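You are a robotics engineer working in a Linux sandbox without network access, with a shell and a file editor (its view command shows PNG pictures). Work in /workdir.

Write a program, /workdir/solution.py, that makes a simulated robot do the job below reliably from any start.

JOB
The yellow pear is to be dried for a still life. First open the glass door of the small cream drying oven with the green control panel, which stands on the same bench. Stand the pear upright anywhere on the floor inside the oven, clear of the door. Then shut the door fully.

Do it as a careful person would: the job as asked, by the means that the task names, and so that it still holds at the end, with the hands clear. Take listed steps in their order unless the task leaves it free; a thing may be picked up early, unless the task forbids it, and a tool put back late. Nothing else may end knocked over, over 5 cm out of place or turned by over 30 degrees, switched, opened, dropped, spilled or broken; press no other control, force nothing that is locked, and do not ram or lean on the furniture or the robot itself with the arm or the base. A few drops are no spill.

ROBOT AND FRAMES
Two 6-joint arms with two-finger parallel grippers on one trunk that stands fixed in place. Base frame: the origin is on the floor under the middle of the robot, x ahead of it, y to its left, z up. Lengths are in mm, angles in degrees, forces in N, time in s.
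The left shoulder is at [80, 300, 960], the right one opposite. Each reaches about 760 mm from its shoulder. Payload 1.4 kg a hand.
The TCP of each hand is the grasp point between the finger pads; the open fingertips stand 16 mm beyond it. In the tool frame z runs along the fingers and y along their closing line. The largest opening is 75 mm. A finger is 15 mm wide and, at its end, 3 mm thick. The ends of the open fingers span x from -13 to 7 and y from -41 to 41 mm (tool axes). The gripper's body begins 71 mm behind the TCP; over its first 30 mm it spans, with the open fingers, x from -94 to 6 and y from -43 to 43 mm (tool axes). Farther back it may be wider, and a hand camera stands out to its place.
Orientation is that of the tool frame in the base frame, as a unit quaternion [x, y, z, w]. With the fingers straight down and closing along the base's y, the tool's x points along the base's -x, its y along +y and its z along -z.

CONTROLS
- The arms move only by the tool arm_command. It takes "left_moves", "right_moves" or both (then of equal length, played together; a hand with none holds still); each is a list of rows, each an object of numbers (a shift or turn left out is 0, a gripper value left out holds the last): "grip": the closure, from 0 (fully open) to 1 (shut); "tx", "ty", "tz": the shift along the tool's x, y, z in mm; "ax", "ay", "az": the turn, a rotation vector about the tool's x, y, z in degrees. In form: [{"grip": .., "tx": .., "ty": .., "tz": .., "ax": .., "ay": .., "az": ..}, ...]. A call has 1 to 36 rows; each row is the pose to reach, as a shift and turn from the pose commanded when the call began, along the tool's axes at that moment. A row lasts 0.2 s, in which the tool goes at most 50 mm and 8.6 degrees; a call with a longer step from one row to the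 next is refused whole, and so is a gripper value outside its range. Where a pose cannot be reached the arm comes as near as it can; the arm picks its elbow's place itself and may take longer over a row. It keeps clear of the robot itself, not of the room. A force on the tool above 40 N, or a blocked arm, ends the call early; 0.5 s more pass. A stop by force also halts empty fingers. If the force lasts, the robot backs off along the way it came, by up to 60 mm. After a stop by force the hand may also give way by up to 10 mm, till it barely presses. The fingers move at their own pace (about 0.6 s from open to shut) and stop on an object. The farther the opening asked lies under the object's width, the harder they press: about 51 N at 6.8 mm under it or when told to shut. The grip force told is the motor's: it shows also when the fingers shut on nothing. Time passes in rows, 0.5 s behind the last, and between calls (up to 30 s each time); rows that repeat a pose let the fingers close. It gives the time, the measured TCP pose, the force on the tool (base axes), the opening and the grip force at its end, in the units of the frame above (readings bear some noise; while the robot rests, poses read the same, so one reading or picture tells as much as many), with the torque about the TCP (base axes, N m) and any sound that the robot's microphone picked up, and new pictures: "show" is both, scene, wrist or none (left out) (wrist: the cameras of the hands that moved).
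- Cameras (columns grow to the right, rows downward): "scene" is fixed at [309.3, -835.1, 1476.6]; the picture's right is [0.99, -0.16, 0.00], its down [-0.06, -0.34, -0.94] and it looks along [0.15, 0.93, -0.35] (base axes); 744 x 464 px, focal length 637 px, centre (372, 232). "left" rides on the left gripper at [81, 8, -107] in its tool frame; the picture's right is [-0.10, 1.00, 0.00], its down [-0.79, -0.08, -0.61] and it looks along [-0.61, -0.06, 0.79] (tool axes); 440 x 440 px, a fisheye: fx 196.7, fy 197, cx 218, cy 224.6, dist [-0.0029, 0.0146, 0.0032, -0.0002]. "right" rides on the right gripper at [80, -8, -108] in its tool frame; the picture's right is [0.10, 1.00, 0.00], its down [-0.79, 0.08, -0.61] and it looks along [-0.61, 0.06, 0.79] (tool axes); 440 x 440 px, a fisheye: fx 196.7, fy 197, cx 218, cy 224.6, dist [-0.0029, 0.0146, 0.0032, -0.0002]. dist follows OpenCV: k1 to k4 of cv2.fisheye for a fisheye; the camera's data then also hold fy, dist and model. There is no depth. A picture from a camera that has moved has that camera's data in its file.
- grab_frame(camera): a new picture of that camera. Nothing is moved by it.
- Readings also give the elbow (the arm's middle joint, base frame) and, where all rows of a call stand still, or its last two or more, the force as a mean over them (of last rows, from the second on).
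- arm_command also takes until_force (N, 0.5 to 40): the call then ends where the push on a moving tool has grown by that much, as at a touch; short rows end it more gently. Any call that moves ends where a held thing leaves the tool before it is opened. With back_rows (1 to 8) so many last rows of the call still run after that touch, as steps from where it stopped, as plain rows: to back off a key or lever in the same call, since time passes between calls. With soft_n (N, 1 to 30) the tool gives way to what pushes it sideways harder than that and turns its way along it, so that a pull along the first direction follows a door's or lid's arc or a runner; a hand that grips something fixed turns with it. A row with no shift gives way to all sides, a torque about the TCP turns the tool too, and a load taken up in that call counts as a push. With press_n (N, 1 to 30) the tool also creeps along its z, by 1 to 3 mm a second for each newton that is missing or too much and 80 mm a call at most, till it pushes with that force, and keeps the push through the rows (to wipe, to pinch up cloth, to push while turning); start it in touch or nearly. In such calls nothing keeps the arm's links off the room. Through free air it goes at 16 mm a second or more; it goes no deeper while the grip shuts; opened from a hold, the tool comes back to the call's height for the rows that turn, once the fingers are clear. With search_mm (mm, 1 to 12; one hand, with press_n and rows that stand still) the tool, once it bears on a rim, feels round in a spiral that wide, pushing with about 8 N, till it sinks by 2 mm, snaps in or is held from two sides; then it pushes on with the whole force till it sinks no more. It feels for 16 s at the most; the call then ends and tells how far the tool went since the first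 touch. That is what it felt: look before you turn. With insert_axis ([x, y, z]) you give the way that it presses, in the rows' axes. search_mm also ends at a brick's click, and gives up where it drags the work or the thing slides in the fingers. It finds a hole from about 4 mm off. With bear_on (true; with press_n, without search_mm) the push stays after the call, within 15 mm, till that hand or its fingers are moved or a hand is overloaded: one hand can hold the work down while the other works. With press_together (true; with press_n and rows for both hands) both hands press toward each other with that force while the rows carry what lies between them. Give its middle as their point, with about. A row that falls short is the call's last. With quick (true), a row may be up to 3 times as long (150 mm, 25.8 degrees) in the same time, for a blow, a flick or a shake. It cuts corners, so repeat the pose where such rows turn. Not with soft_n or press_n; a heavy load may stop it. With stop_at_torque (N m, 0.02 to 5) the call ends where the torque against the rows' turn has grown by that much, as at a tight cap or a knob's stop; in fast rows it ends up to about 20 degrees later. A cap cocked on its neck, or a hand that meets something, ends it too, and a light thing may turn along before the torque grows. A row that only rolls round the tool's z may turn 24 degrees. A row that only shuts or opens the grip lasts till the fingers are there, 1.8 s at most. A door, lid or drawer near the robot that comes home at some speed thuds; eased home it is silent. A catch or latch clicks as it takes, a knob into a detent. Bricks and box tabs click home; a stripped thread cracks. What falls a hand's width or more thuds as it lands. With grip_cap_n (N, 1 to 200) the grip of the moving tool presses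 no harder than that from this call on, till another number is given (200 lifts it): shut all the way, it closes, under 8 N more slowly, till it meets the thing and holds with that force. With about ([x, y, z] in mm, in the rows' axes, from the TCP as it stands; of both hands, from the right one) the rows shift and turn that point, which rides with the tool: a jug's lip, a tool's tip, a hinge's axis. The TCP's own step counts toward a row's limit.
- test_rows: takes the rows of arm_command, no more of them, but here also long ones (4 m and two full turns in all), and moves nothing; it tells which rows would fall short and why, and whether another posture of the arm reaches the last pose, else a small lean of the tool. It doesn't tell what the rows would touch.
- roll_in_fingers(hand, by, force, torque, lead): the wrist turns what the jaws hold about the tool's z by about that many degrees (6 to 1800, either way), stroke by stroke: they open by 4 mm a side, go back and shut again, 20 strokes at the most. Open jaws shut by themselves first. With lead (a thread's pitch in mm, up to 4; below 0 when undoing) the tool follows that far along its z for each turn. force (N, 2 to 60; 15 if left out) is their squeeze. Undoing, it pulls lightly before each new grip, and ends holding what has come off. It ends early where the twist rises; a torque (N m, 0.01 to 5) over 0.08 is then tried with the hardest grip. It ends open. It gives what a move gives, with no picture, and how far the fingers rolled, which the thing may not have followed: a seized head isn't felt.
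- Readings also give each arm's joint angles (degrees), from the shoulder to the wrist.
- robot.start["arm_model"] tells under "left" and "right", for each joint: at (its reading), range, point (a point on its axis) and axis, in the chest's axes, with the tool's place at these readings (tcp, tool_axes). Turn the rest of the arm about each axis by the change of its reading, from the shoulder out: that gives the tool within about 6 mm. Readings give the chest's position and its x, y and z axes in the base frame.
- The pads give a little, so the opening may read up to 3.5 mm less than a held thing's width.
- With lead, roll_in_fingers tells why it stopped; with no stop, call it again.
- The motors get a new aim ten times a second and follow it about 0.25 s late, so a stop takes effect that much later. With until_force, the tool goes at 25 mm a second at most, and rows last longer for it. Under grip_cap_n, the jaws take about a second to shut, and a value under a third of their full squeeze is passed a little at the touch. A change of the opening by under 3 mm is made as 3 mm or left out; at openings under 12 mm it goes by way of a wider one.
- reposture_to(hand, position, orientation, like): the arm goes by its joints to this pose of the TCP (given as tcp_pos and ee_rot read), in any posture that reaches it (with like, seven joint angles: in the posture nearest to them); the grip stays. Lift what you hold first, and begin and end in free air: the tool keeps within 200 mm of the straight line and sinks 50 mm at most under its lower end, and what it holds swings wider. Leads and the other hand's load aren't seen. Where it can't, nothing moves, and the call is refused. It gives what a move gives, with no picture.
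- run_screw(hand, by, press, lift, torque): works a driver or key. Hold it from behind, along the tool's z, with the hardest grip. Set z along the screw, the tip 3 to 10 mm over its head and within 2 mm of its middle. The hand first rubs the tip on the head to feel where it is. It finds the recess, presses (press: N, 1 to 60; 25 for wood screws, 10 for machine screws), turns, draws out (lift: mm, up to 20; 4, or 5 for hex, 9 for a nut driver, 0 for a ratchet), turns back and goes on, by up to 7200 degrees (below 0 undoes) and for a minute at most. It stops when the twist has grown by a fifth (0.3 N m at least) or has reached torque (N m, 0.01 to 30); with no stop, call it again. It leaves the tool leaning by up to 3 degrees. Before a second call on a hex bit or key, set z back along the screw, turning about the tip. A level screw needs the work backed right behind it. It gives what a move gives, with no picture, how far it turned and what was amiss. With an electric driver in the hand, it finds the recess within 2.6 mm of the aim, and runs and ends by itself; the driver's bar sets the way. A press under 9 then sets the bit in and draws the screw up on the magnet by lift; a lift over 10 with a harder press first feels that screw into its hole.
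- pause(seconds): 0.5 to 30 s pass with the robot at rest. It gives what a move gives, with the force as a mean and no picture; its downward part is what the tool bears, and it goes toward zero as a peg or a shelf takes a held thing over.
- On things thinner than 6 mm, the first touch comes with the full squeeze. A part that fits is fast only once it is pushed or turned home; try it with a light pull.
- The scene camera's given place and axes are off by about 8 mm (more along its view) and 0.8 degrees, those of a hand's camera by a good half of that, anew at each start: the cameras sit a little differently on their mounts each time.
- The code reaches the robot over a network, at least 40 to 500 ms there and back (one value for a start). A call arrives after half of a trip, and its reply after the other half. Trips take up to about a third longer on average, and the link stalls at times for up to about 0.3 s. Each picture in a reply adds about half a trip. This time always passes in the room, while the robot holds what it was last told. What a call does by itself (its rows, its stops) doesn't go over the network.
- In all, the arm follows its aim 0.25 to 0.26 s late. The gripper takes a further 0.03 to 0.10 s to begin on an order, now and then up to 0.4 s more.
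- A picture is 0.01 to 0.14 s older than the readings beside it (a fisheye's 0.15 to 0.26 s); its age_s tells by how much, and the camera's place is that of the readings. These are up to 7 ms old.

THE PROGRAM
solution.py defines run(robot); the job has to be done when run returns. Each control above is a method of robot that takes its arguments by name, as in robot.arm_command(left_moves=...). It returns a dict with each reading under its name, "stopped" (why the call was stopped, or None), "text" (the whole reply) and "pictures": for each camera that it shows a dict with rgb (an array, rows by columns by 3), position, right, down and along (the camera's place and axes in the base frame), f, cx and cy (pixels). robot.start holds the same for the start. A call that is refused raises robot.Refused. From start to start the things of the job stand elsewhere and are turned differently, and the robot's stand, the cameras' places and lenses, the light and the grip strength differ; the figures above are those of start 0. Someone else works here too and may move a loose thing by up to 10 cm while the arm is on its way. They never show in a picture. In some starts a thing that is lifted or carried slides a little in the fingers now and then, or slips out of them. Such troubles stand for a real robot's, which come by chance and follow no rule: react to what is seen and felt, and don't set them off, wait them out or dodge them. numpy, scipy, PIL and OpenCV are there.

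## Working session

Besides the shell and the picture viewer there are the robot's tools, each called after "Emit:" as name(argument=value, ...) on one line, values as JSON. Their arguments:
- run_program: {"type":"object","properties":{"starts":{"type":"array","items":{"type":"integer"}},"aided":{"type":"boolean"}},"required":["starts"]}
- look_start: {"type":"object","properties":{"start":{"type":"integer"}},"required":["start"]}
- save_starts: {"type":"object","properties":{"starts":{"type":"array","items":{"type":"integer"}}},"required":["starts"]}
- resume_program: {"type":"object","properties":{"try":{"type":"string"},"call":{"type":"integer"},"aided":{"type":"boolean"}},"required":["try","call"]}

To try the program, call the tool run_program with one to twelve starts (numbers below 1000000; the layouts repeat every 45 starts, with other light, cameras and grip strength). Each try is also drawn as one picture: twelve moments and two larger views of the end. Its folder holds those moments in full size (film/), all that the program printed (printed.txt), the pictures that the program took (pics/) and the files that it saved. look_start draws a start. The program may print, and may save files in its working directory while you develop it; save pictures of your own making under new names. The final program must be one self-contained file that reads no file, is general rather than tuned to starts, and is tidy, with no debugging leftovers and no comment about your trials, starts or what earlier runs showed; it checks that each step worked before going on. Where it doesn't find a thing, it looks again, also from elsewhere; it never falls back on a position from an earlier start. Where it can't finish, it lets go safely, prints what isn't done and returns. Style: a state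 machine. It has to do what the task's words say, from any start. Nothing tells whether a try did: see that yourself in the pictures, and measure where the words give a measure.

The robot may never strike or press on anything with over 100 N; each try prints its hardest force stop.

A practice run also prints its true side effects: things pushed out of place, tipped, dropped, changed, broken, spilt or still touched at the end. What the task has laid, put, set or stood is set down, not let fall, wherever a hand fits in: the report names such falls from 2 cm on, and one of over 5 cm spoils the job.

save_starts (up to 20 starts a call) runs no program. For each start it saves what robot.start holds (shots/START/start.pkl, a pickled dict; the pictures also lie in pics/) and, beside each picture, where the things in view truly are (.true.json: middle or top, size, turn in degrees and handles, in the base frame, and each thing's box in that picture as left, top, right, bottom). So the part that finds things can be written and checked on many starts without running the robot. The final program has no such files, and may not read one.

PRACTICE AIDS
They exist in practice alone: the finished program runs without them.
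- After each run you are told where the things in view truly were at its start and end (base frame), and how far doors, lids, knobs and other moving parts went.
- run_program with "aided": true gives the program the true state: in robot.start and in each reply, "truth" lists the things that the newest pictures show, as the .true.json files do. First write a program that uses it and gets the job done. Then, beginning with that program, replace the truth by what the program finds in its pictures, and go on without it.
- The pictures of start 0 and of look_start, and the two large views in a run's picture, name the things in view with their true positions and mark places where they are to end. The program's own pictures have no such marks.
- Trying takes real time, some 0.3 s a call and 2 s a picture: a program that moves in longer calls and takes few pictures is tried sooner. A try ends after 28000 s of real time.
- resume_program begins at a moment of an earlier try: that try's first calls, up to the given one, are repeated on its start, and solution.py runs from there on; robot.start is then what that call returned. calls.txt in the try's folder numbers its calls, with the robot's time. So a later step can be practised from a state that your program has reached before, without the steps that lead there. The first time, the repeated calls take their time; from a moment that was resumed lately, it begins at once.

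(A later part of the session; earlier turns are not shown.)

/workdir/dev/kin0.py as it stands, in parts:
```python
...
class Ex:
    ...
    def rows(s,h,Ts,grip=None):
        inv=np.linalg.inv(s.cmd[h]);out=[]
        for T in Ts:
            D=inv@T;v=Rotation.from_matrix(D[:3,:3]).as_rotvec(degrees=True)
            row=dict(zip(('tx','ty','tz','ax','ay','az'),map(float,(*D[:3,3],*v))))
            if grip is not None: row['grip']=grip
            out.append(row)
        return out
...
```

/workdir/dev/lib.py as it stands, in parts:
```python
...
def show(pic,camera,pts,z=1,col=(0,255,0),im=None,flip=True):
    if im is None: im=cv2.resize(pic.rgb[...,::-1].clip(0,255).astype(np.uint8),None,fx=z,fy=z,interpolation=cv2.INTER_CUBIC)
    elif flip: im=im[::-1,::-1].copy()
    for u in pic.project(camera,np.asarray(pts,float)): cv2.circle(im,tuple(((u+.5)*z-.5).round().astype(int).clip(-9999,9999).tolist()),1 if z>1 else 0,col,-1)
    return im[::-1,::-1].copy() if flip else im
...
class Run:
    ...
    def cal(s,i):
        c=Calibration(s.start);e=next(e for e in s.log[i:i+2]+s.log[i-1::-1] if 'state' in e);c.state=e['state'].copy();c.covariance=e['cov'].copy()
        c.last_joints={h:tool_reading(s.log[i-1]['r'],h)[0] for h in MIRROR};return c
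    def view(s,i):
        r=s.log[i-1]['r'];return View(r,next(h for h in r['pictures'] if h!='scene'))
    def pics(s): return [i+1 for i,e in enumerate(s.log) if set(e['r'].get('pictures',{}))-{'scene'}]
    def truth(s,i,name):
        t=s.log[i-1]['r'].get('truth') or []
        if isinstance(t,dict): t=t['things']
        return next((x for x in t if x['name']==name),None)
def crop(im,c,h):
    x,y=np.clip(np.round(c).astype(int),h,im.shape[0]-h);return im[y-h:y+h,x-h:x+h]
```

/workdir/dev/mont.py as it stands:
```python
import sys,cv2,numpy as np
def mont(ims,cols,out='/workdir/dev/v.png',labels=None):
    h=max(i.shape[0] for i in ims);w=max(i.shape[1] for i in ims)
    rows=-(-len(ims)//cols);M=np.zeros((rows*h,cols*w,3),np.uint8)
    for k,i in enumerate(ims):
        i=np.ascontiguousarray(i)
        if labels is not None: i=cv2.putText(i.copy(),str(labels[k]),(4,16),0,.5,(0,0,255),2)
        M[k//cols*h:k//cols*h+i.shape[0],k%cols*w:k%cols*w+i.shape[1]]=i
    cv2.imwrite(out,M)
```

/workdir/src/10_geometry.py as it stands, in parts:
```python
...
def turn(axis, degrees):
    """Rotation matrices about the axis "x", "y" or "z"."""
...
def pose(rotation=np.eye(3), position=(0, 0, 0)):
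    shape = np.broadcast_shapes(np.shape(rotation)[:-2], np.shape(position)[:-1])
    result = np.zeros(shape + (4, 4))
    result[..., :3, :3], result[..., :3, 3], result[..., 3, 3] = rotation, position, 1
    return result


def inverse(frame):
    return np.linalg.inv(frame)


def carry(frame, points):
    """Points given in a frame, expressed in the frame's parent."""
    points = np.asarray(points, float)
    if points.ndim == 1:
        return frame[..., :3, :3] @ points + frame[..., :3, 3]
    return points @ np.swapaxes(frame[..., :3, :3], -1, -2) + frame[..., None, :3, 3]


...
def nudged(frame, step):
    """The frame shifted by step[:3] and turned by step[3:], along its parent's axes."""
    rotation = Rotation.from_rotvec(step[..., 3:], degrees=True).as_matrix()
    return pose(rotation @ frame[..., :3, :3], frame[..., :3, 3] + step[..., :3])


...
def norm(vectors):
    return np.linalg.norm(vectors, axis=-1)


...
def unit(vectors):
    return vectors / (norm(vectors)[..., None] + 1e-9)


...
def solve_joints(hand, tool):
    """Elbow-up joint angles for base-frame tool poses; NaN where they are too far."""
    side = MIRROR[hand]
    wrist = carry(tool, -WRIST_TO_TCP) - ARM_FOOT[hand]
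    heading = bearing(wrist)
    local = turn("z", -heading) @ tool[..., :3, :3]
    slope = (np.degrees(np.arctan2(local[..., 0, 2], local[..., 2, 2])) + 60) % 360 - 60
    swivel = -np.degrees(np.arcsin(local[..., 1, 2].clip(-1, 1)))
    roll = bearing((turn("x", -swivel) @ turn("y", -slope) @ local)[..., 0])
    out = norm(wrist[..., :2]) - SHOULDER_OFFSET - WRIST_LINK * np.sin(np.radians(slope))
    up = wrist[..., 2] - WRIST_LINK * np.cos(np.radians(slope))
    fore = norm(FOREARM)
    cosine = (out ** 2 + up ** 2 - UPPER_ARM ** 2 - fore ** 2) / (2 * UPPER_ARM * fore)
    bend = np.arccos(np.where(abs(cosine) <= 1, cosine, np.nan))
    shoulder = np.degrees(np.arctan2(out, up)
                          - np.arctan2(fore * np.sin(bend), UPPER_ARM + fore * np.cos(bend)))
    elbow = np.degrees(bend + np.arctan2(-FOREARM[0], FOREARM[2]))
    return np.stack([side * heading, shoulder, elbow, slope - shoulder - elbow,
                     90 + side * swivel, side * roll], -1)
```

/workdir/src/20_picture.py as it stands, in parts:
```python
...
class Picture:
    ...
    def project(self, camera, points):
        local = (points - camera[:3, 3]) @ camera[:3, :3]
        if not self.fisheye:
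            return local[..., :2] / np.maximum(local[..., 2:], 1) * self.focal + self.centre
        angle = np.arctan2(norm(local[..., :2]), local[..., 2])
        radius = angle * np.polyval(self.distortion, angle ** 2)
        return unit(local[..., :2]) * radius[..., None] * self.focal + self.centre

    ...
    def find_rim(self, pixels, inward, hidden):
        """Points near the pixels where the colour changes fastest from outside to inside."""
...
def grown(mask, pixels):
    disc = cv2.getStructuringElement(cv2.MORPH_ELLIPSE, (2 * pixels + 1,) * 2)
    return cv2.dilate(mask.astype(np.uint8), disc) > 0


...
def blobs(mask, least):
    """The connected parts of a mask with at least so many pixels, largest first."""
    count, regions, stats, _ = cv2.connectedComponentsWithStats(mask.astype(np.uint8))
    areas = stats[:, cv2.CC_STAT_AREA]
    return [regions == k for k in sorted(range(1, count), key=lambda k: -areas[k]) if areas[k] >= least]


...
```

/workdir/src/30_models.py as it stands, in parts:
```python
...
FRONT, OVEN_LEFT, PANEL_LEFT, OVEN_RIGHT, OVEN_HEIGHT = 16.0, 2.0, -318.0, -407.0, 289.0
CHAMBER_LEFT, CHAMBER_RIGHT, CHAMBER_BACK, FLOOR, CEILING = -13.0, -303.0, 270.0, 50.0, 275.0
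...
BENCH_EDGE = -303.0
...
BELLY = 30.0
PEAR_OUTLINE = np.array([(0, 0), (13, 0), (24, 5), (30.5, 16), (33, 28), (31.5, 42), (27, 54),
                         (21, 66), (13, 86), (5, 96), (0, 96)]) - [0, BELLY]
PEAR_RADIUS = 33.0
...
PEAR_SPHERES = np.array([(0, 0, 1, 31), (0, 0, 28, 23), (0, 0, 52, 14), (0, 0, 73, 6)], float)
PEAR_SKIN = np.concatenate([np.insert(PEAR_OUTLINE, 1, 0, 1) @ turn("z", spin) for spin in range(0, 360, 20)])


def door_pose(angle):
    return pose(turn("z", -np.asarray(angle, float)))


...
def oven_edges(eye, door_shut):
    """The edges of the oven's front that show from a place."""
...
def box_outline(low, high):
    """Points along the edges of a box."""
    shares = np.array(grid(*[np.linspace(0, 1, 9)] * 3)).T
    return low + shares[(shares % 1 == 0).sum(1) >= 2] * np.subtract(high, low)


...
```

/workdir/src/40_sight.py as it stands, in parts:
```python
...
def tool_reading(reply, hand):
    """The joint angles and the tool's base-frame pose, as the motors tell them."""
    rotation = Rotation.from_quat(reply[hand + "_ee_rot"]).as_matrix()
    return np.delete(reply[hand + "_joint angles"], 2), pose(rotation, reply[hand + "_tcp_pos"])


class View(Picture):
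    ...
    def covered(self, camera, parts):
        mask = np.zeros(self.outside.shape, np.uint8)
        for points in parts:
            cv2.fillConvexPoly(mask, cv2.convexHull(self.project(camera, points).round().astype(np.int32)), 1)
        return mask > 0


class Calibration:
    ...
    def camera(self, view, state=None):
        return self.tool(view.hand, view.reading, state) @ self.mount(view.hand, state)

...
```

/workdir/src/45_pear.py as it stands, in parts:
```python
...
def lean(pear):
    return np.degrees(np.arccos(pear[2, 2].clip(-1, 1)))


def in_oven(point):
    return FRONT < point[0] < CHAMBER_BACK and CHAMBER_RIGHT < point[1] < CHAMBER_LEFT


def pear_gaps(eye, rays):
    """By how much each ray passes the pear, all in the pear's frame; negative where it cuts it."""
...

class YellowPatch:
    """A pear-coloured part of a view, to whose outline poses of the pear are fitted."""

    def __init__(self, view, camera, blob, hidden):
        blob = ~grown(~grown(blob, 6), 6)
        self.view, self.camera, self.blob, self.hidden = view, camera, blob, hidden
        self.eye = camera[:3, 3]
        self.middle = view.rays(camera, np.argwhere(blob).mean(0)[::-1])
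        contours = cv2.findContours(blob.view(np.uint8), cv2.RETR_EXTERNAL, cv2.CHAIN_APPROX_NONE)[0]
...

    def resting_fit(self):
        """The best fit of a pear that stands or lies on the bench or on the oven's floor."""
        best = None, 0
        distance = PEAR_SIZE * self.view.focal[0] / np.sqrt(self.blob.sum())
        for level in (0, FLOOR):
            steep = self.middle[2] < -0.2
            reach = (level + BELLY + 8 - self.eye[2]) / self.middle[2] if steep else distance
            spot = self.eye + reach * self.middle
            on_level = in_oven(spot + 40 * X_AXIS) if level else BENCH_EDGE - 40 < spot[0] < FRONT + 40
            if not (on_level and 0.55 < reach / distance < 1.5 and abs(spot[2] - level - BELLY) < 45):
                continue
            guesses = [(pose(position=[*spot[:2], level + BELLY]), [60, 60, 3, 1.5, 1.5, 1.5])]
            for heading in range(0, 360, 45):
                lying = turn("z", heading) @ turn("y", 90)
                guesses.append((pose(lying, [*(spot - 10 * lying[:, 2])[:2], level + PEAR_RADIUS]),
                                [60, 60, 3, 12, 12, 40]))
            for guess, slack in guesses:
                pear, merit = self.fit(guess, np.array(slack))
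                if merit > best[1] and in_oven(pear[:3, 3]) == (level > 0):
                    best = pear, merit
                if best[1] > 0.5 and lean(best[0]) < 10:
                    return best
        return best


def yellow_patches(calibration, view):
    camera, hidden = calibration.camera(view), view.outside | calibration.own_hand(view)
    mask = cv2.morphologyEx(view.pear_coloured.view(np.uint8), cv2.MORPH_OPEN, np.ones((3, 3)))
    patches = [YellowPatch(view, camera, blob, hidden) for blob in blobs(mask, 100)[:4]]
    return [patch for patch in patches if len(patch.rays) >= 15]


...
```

Emit:
resume_program(try="007_start32", call=49, aided=true)

```text
start 32: the program ran to its end; ended at 122 s after 12 calls; force stops 0; side effects: sill pear is still touched; picture: runs/008_start32/film.png
truly, at the start (base frame, mm): drying cabinet door middle [690.0, 114.0, 1050.0], turned to 0.0 degrees (shut 0.0, open 115.0); pear middle [462.0, -101.0, 928.0], turned 50.0 degrees; hare transfer film middle [451.0, -325.0, 880.0], turned -90.0 degrees; bird film negative middle [456.0, 285.0, 880.0], turned -91.0 degrees; cream coaster blank middle [456.0, -210.0, 882.0], turned -90.0 degrees; boat transfer film middle [451.0, -435.0, 880.0], turned -90.0 degrees; cyanotype sheet middle [461.0, 460.0, 880.0], turned -90.0 degrees; white coaster blank middle [478.0, -548.0, 882.0], turned 0.0 degrees; plate bench left drawer middle [609.0, -158.0, 760.0], slid to 0.0 (shut 0.0, open 360.0); orange polymer plate middle [461.0, 640.0, 881.0], turned -88.0 degrees; heat press die middle [656.0, -450.0, 964.0], slid to 0.0 (shut 0.0, open 24.0); heat press power switch middle [576.0, -588.0, 920.0], turned to 0.0 degrees (shut 0.0, open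 90.0); screen squeegee middle [458.0, -670.0, 891.0], turned -90.0 degrees; plate bench far left drawer middle [609.0, 527.0, 760.0], slid to 0.0 (shut 0.0, open 360.0); exposure unit start button middle [626.0, 550.0, 975.0], slid to -0.0 (shut 0.0, open 4.0); heat press middle [689.0, -492.0, 990.0], turned -90.0 degrees
truly, at the end (base frame, mm): drying cabinet door middle [521.0, 303.0, 1050.0], turned to 100.8 degrees (shut 0.0, open 115.0); pear middle [459.0, -99.0, 929.0], turned 52.0 degrees; cream coaster blank middle [456.0, -210.0, 882.0], turned -90.0 degrees; drying cabinet power switch middle [685.0, -85.0, 980.0], turned to 0.0 degrees (shut 0.0, open 90.0); hare transfer film middle [451.0, -325.0, 880.0], turned -90.0 degrees; plate bench left drawer middle [609.0, -158.0, 760.0], slid to 0.0 (shut 0.0, open 360.0); boat transfer film middle [451.0, -435.0, 880.0], turned -90.0 degrees; bird film negative middle [456.0, 285.0, 880.0], turned -91.0 degrees; heat press die middle [656.0, -450.0, 964.0], slid to 0.0 (shut 0.0, open 24.0); drying cabinet middle [850.0, 75.0, 1025.0], turned -90.0 degrees; heat press lever middle [593.0, -450.0, 1194.0], turned to -0.0 degrees (shut 0.0, open 42.0); white coaster blank middle [478.0, -548.0, 882.0], turned 0.0 degrees
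truly, parts that move: drying cabinet door turns from 0 (shut) to 115 (open) degrees: 0 at the start, 0 to 100.8 on the way, 100.8 at the end; plate bench left drawer slides from 0 (shut) to 360 (open) mm: 0 at the start, 0 to 0 on the way, 0 at the end; heat press die slides from 0 (shut) to 24 (open) mm: 0 at the start, 0 to 0 on the way, 0 at the end; heat press power switch turns from 0 (shut) to 90 (open) degrees: 0 at the start, 0 to 0 on the way, 0 at the end; plate bench far left drawer slides from 0 (shut) to 360 (open) mm: 0 at the start, 0 to 0 on the way, 0 at the end; exposure unit start button slides from 0 (shut) to 4 (open) mm: -0 at the start, -0 to -0 on the way, -0 at the end; drying cabinet power switch turns from 0 (shut) to 90 (open) degrees: 0 at the start, 0 to 0 on the way, 0 at the end; heat press lever turns from 0 (shut) to 42 (open) degrees: -0 at the start, -0 to -0 on the way, -0 at the end
cap30 917.2 61.4 26.4 ([462.0, -102.0, 929.0], 0) 
up 938.1 61.4 26.9 ([459.0, -98.0, 948.0], 4) 
hold 938.5 61.4 26.3 ([459.0, -98.0, 949.0], 4) 
down 917.0 61.4 26.4 ([462.0, -102.0, 929.0], 0) 
open 917.2 74.4 0.1 ([462.0, -102.0, 929.0], 0) 
cap14 917.8 63.6 10.7 ([462.0, -102.0, 929.0], 0) 
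up 937.7 63.6 11.0 ([458.0, -97.0, 947.0], 2) 
hold 937.9 63.6 10.7 ([458.0, -97.0, 947.0], 2) 
down 917.9 63.3 9.8 ([462.0, -102.0, 929.0], 0) 
open 918.3 75.1 0.1 ([462.0, -102.0, 929.0], 0) 
cap8 918.8 62.9 8.3 ([462.0, -102.0, 929.0], 0) 
up 936.0 49.6 6.5 ([459.0, -99.0, 929.0], 0) stopped in row 7 (left hand): the held thing left
```

```bash
cd /workdir/dev && cat > t5.py <<'EOF'
from lib import *
np.set_printoptions(precision=2)
for name in sys.argv[1:]:
    R=Run(name);rows=[];prev=None;h='left'
    for i,e in enumerate(R.log):
        if e['name']!='arm_command' or h+'_moves' not in e['kw'] or e['r']['stopped']: continue
        q,T=tool_reading(e['r'],h);q=solve_joints(h,T);cmd=e['aimed'][h]+e['lead'][h]
        if len(e['kw'][h+'_moves'])==36: prev=q;continue
        w=e['r'][h+'_gripper_width'];f=e['r'][h+'_gripper_force']
        if prev is not None and f<2 and e['stack'][-2:-1]==['follow']: rows.append(np.r_[cmd-q,q-prev,np.sign(e['lead'][h])])
        if w>55 and f>5: print('  load',i+1,e['stack'][0],cmd-q,'moved',q-prev,'q',q.round(),e['r'][h+'_ft_force'])
        prev=q
    A=np.array(rows)
    for sg in (1,-1):
        m=[(A[:,6+j]*sg>.3)&(A[:,12+j]==sg) for j in range(6)]
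        print(name,sg,np.array([A[m[j],j].mean() for j in range(6)]),np.array([A[m[j],j].std() for j in range(6)]),[int(x.sum()) for x in m])
EOF
python t5.py 007_start19 007_start23 007_start32 2>&1 | grep -v Warn
```

```text
  load 53 set_fingers [-0.27  0.95 -0.61  0.39 -0.1  -0.12] moved [-0.12  0.01 -0.02  0.02 -0.45 -0.06] q [ 53.  34. 102. -27. 119.  10.] [-2.5, 2.7, 1.4]
  load 54 look [-0.26  0.94 -0.59  0.38 -0.09 -0.11] moved [-0.01  0.01 -0.02  0.01 -0.01 -0.  ] q [ 53.  34. 102. -27. 119.  10.] [-2.7, 2.4, 0.9]
  load 55 go_straight [-0.19 -1.24 -1.42 -0.93 -0.04 -0.14] moved [-0.07 -3.85 -3.04  9.93 -0.05  0.02] q [ 53.  30.  99. -17. 119.  10.] [0.2, 0.6, -4.3]
  load 56 observe [-0.19 -1.26 -1.36 -0.97 -0.04 -0.14] moved [-0.    0.02 -0.05  0.04 -0.   -0.  ] q [ 53.  30.  99. -17. 119.  10.] [-0.6, -0.4, -4.9]
  load 57 go [-0.19  0.65 -1.41 -1.28  0.61  0.24] moved [-31.88   0.37  -7.14   3.97  -6.41  -3.36] q [ 21.  31.  92. -13. 112.   6.] [-4.8, 2.5, -2.7]
  load 58 observe [-0.19  0.63 -1.36 -1.31  0.61  0.24] moved [-0.    0.01 -0.04  0.03 -0.   -0.  ] q [ 21.  31.  92. -13. 112.   6.] [-5.6, 1.7, -1.1]
007_start19 1 [ 0.16  0.88  0.07  0.37  0.24 -0.19] [0.31 0.42 0.   0.47 0.29 0.31] [4, 11, 1, 6, 5, 2]
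007_start19 -1 [-0.31 -0.45 -0.68 -0.59 -0.31 -0.22] [0.21 0.   0.39 0.44 0.28 0.22] [8, 1, 12, 5, 7, 8]
  load 52 set_fingers [-0.05  0.71 -0.44 -0.05  0.01 -0.13] moved [-0.08  0.03 -0.32  0.56 -0.25 -0.12] q [ 46.  27. 116. -31.  91.   2.] [-2.1, 1.8, 1.2]
  load 53 look [-0.05  0.71 -0.44 -0.05  0.01 -0.13] moved [0. 0. 0. 0. 0. 0.] q [ 46.  27. 116. -31.  91.   2.] [-1.5, 1.4, 0.9]
  load 54 go_straight [-0.04 -1.59 -1.11 -1.01 -0.05 -0.05] moved [-0.07 -4.47 -3.04 10.32  0.03  0.04] q [ 46.  23. 113. -20.  91.   2.] [0.5, 0.0, -4.3]
  load 55 observe [-0.04 -1.58 -1.1  -1.03 -0.05 -0.05] moved [ 0.   -0.01 -0.01  0.02  0.    0.  ] q [ 46.  23. 112. -20.  91.   2.] [0.3, -0.7, -4.5]
  load 56 go [-0.14 -0.01 -0.83 -1.47  0.24  0.04] moved [-34.86   6.71 -16.59   9.07   0.01  -1.23] q [ 11.  30.  96. -11.  91.   1.] [-3.9, 1.0, -3.0]
  load 57 observe [ 0.02 -0.03 -0.88 -1.38  0.41 -0.05] moved [-0.16  0.02  0.05 -0.09 -0.18  0.09] q [ 11.  30.  96. -11.  91.   1.] [-4.4, 1.3, -1.2]
007_start23 1 [0.32 0.55 0.05 0.72 0.82 0.4 ] [0.35 0.44 0.08 0.47 0.63 0.11] [4, 9, 2, 7, 2, 2]
007_start23 -1 [-0.16 -0.71 -0.51 -0.62 -0.14  0.03] [0.04 0.   0.54 0.47 0.13 0.29] [4, 1, 10, 4, 5, 4]
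  load 50 set_fingers [ 0.11  0.77 -0.33  0.07  0.31 -0.19] moved [ 0.01  0.05 -0.6   0.73  0.08 -0.12] q [ 51.  33. 104. -26. 117.  14.] [-1.6, 1.3, 0.3]
  load 51 look [ 0.1   0.76 -0.3   0.06  0.3  -0.19] moved [ 0.01  0.01 -0.02  0.01  0.01  0.  ] q [ 51.  33. 104. -26. 117.  14.] [-2.2, 3.2, 0.8]
007_start32 1 [0.91 0.64 0.41 0.44 1.25 0.71] [0.94 0.09 0.09 0.87 0.96 0.52] [4, 7, 2, 5, 3, 2]
007_start32 -1 [-0.11 -0.13 -0.64 -0.62 -0.22 -0.61] [0.09 0.   0.34 0.23 0.21 0.53] [6, 1, 8, 6, 6, 6]
```

```bash
cd /workdir && python - <<'EOF'
p='src/10_geometry.py';s=open(p).read()
s=s.replace('''"""Elbow-up joint angles for base-frame tool poses; NaN where they are too far."""''','''"""Elbow-up joint angles for base-frame tool poses; the arm is stretched where they are too far."""''')
s=s.replace("bend = np.arccos(np.where(abs(cosine) <= 1, cosine, np.nan))","bend = np.arccos(cosine.clip(-1, 1))")
open(p,'w').write(s)

p='src/30_models.py';s=open(p).read()
s=s.replace('''PEAR_SKIN = np.concatenate([np.insert(PEAR_OUTLINE, 1, 0, 1) @ turn("z", spin) for spin in range(0, 360, 20)])
''','''PEAR_RINGS = np.stack([np.insert(PEAR_OUTLINE, 1, 0, 1) @ turn("z", spin) for spin in range(0, 360, 20)], 1)
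PEAR_SLICES = np.concatenate([PEAR_RINGS[:-1], PEAR_RINGS[1:]], 1)
''')
open(p,'w').write(s)

p='src/45_pear.py';s=open(p).read()
a=s.index("class YellowPatch");b=s.index("    def resting_fit")
s=s[:a]+'''def below_ledges(eye, rays):
    """Which rays pass under the front edge of the bench or of the oven's floor."""
    blocked = np.zeros(rays.shape[:-1], bool)
    for x, z in ((BENCH_EDGE, 0), (FRONT, FLOOR)):
        if eye[0] < x and eye[2] < z + 3 and (z == 0 or eye[0] > -220):
            blocked |= (z + 3 - eye[2]) * rays[..., 0] > (x - eye[0]) * rays[..., 2]
    return blocked


class YellowPatch:
    """A pear-coloured part of a view, to which poses of the pear are fitted."""

    def __init__(self, view, camera, blob, hidden):
        self.view, self.camera, self.hidden = view, camera, hidden
        self.blob, self.eye = ~grown(~grown(blob, 6), 6), camera[:3, 3]
        self.middle = view.rays(camera, np.argwhere(blob).mean(0)[::-1])

    def rim(self, mask):
        """Rays through the colour edges along a mask's outline, and their share of it."""
        contours = cv2.findContours(mask.view(np.uint8), cv2.RETR_EXTERNAL, cv2.CHAIN_APPROX_NONE)[0]
        contour = max(contours, key=len)[:, 0].astype(float)
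        inward = unit(np.roll(contour, -3, 0) - np.roll(contour, 3, 0))[:, ::-1] * [1, -1]
        some = slice(None, None, 1 + len(contour) // 70)
        return self.view.rays(self.camera, self.view.find_rim(contour[some], inward[some], self.hidden))

    def fit(self, guess, slack):
        """The pose near the guess that fits best, and its merit from 0 to 1."""
        noise = 0.5 + 0.4 * norm(guess[:3, 3] - self.eye) / self.view.focal[0]
        step, shape = np.zeros(6), self.blob
        for _ in range(3):
            rays = self.rim(shape)
            if in_oven(guess[:3, 3]) or guess[0, 3] > BENCH_EDGE and self.eye[2] < 3:
                rays = rays[~below_ledges(self.eye, rays)]

            def misses(trial):
                pear = nudged(guess, trial)
                gaps = pear_gaps(carry(inverse(pear), self.eye), rays @ pear[:3, :3]) / noise
                return np.r_[np.sign(gaps) * np.sqrt(np.log1p(gaps ** 2)), trial / slack]

            result = least_squares(misses, step, method="lm", x_scale=np.minimum(slack, 5), ftol=0.01, max_nfev=60)
            step, pear = result.x, nudged(guess, result.x)
            shape = self.view.covered(self.camera, carry(pear, PEAR_SLICES))
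            if len(rays) < 12 or shape.sum() < 50:
                return pear, 0
        shown = shape & ~self.hidden
        filled = min((shown & self.blob).sum() / (0.8 * shown.sum() + 1), 1)
        contained = (shape & self.blob).sum() / self.blob.sum()
        return pear, filled * contained * np.exp(-0.5 * result.cost / len(rays))

'''+s[b:]
s=s.replace('''    patches = [YellowPatch(view, camera, blob, hidden) for blob in blobs(mask, 100)[:4]]
    return [patch for patch in patches if len(patch.rays) >= 15]
''','''    hidden &= ~grown(mask, 5)
    return [YellowPatch(view, camera, blob, hidden) for blob in blobs(mask, 100)[:4]]
''')
open(p,'w').write(s)
EOF
cd dev && cat > pearfit2.py <<'EOF'
from lib import *
import lib
D=[];ims=[]
for name in sys.argv[1:]:
  R=Run(name)
  piv=next(x for e in R.log for x in (e['r'].get('truth') or []) if x['name']=='drying cabinet door')['pivot']
  for i in R.pics():
    if i<6: continue
    v=R.view(i);c=R.cal(i);t=R.truth(i,'pear')
    if t is None or t['tilt']>4: continue
    loc=np.subtract(t['centre'],piv)-[0,0,18.5]
    d=norm(c.camera(v)[:3,3]-loc)
    if d>260: continue
    P=yellow_patches(c,v)
    if not P: continue
    t0=time.time();pear,m=P[0].fit(pose(position=loc),np.array([20,20,20,2,2,2]));t0=time.time()-t0
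    rays=P[0].rim(v.covered(P[0].camera,carry(pear,PEAR_SLICES)))
    if P[0].eye[2]<3: rays=rays[~below_ledges(P[0].eye,rays)]
    print(name,i,int(d),pear[:3,3]-loc,round(m,2),round(lean(pear),1),len(rays),round(t0,2))
    if m>.45: D.append((P[0],pear[:3,3],t['yaw'],v,rays,pear))
Z=np.array([0,4,9,16,25,35,45,55,65,75,85,91,96.])
def prof(x): return np.array([(0,0),*zip(x[:13],Z*x[13]),(0,Z[-1]*x[13])])-[0,30]
x0=np.r_[np.interp(Z,PEAR_OUTLINE[1:-1,1]+30,PEAR_OUTLINE[1:-1,0]),1]
def gaps(x,k):
    lib.PEAR_OUTLINE=prof(x);P,loc,yaw,v,rays=D[k][:5];s=x[16+3*k:19+3*k]
    pear=pose(turn('z',yaw)@turn('x',x[14])@turn('y',x[15]),loc+s)
    return pear_gaps(carry(inverse(pear),P.eye),rays@pear[:3,:3])
rob=lambda g:np.sign(g)*np.sqrt(np.log1p(g*g))
f=lambda x:np.concatenate([rob(gaps(x,k)/.6) for k in range(len(D))]+[x[16:]/4,(x[:13]-x0[:13])/2,[(x[4]-32.7)*10,(x[13]-1)*30]])
r=least_squares(f,np.r_[x0,0,0,np.zeros(3*len(D))],max_nfev=15,x_scale=np.r_[np.ones(13),.01,1,1,np.ones(3*len(D))])
print(len(D),prof(r.x).T+[[0],[30]],'lean',r.x[14:16]);print(r.x[16:].reshape(-1,3).mean(0),r.x[16:].reshape(-1,3).std(0),[round(float(np.median(abs(gaps(r.x,k)))),2) for k in range(len(D))])
for k,(P,loc,yaw,v,rays,pear) in enumerate(D[::max(1,len(D)//8)][:8]):
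    u=(440-v.project(P.camera,loc+[0,0,15]))*2
    im=show(v,P.camera,P.eye+rays*100,2,(0,0,255));b=cv2.resize(v.covered(P.camera,carry(pear,PEAR_SLICES)).astype(np.uint8),None,fx=2,fy=2)[::-1,::-1];im[(b>0)&~(cv2.erode(b,np.ones((3,3)))>0)]=(255,0,0)
    ims.append(crop(im,u,160))
mont(ims,4)
EOF
python pearfit2.py 006_start19 007_start19 007_start23 007_start32
```

```text
006_start19 10 121 [-35.   26.6  11.8] 0 1.4 7 0.05
006_start19 41 234 [-6.7 -1.3  6.1] 0.88 0.8 68 0.1
006_start19 46 183 [-4.1  0.7  0.4] 0.9 1.2 63 0.08
007_start19 10 116 [-22.6  27.9   2.5] 0 0.7 9 0.03
007_start19 40 237 [-4.8 -0.6  0. ] 0.89 1.4 66 0.1
007_start19 45 181 [-4.1  0.1 -0.6] 0.92 0.8 65 0.08
007_start19 52 135 [-7.3  1.9 -5.1] 0.66 0.8 26 0.04
007_start19 54 135 [-3.6  0.5 -4.1] 0.63 1.4 25 0.05
007_start19 56 135 [-1.6 -0.8 -0.9] 0.86 1.1 45 0.08
007_start19 58 134 [ 1.2 -0.4 -5.6] 0.79 1.0 50 0.06
007_start23 10 65 [0. 0. 0.] 0 0.0 3 0.04
007_start23 42 246 [-6.5  1.3  0.4] 0.9 1.9 64 0.1
007_start23 47 192 [-4.2  1.8 -0.1] 0.94 0.5 61 0.08
007_start23 51 144 [-5.6  1.7 -1.4] 0.72 1.6 27 0.05
007_start23 53 143 [-2.7 -0.3 -1.2] 0.7 1.0 23 0.04
007_start23 55 144 [-3.  -0.6  0.7] 0.82 1.4 45 0.07
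007_start23 57 144 [ 0.7  1.1 -4.3] 0.83 1.3 45 0.06
007_start32 10 110 [-7.3  2.8  2.3] 0.96 1.6 21 0.05
007_start32 40 242 [-6.   1.  -0.5] 0.86 0.5 66 0.09
007_start32 42 173 [-5.7  2.6 -1.5] 0.89 0.9 66 0.1
007_start32 49 142 [-4.7  1.  -1.3] 0.54 1.1 19 0.04
007_start32 51 141 [ 2.2 -3.   3.1] 0 0.0 17 0.01
18 [[ 0.  15.4 21.3 27.6 29.6 32.8 31.9 29.5 25.8 20.4 15.8 13.4  8.8  3.4  0. ]
 [ 0.   0.   4.   9.  16.  25.  35.  44.9 54.9 64.9 74.9 84.9 90.9 95.9 95.9]] lean [-0.5  0. ]
[-1.6  1.   0.5] [0.7 0.6 0.3] [0.24, 0.25, 0.32, 0.21, 0.17, 0.25, 0.32, 0.2, 0.25, 0.18, 0.3, 0.29, 0.43, 0.24, 0.18, 0.18, 0.19, 0.29]
```

```bash
cd /workdir && python - <<'EOF'
p='src/30_models.py';s=open(p).read()
s=s.replace('''[(0, 0), (13, 0), (24, 5), (30.5, 16), (33, 28), (31.5, 42), (27, 54),
                         (21, 66), (13, 86), (5, 96), (0, 96)]''','''[(0, 0), (15, 0), (27, 8.5), (32.7, 24), (32, 36), (26, 55),
                         (16, 74), (13, 86), (3.5, 96), (0, 96)]''')
open(p,'w').write(s)
EOF
cd dev && cp v.png v0.png && cat > t6.py <<'EOF'
from lib import *
ims=[]
for name,i in (('007_start19',58),('007_start23',57),('007_start19',36),('007_start32',42)):
    R=Run(name);i=min(R.pics(),key=lambda k:abs(k-i));v=R.view(i);c=R.cal(i);cam=c.camera(v);print(i,cam[:3,3])
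    pts=[oven_edges(cam[:3,3],False).points,box_outline((FRONT,CHAMBER_RIGHT,FLOOR),(286,CHAMBER_LEFT,CEILING))]
    im=show(v,cam,pts[0],1.6);im=show(v,cam,pts[1],1.6,(0,0,255),im)
    if i<40: im=show(v,cam,carry(door_pose(101.3),box_outline(*DOOR_BOXES[0])),1.6,(255,0,0),im)
    ims.append(im[130:640])
mont(ims,2)
EOF
python t6.py
```

```text
58 [-174.  -131.2   55.5]
57 [-190.8  -50.5   48.9]
37 [-525.3  -12.3  230.2]
42 [-379.4 -308.7   14.2]
```

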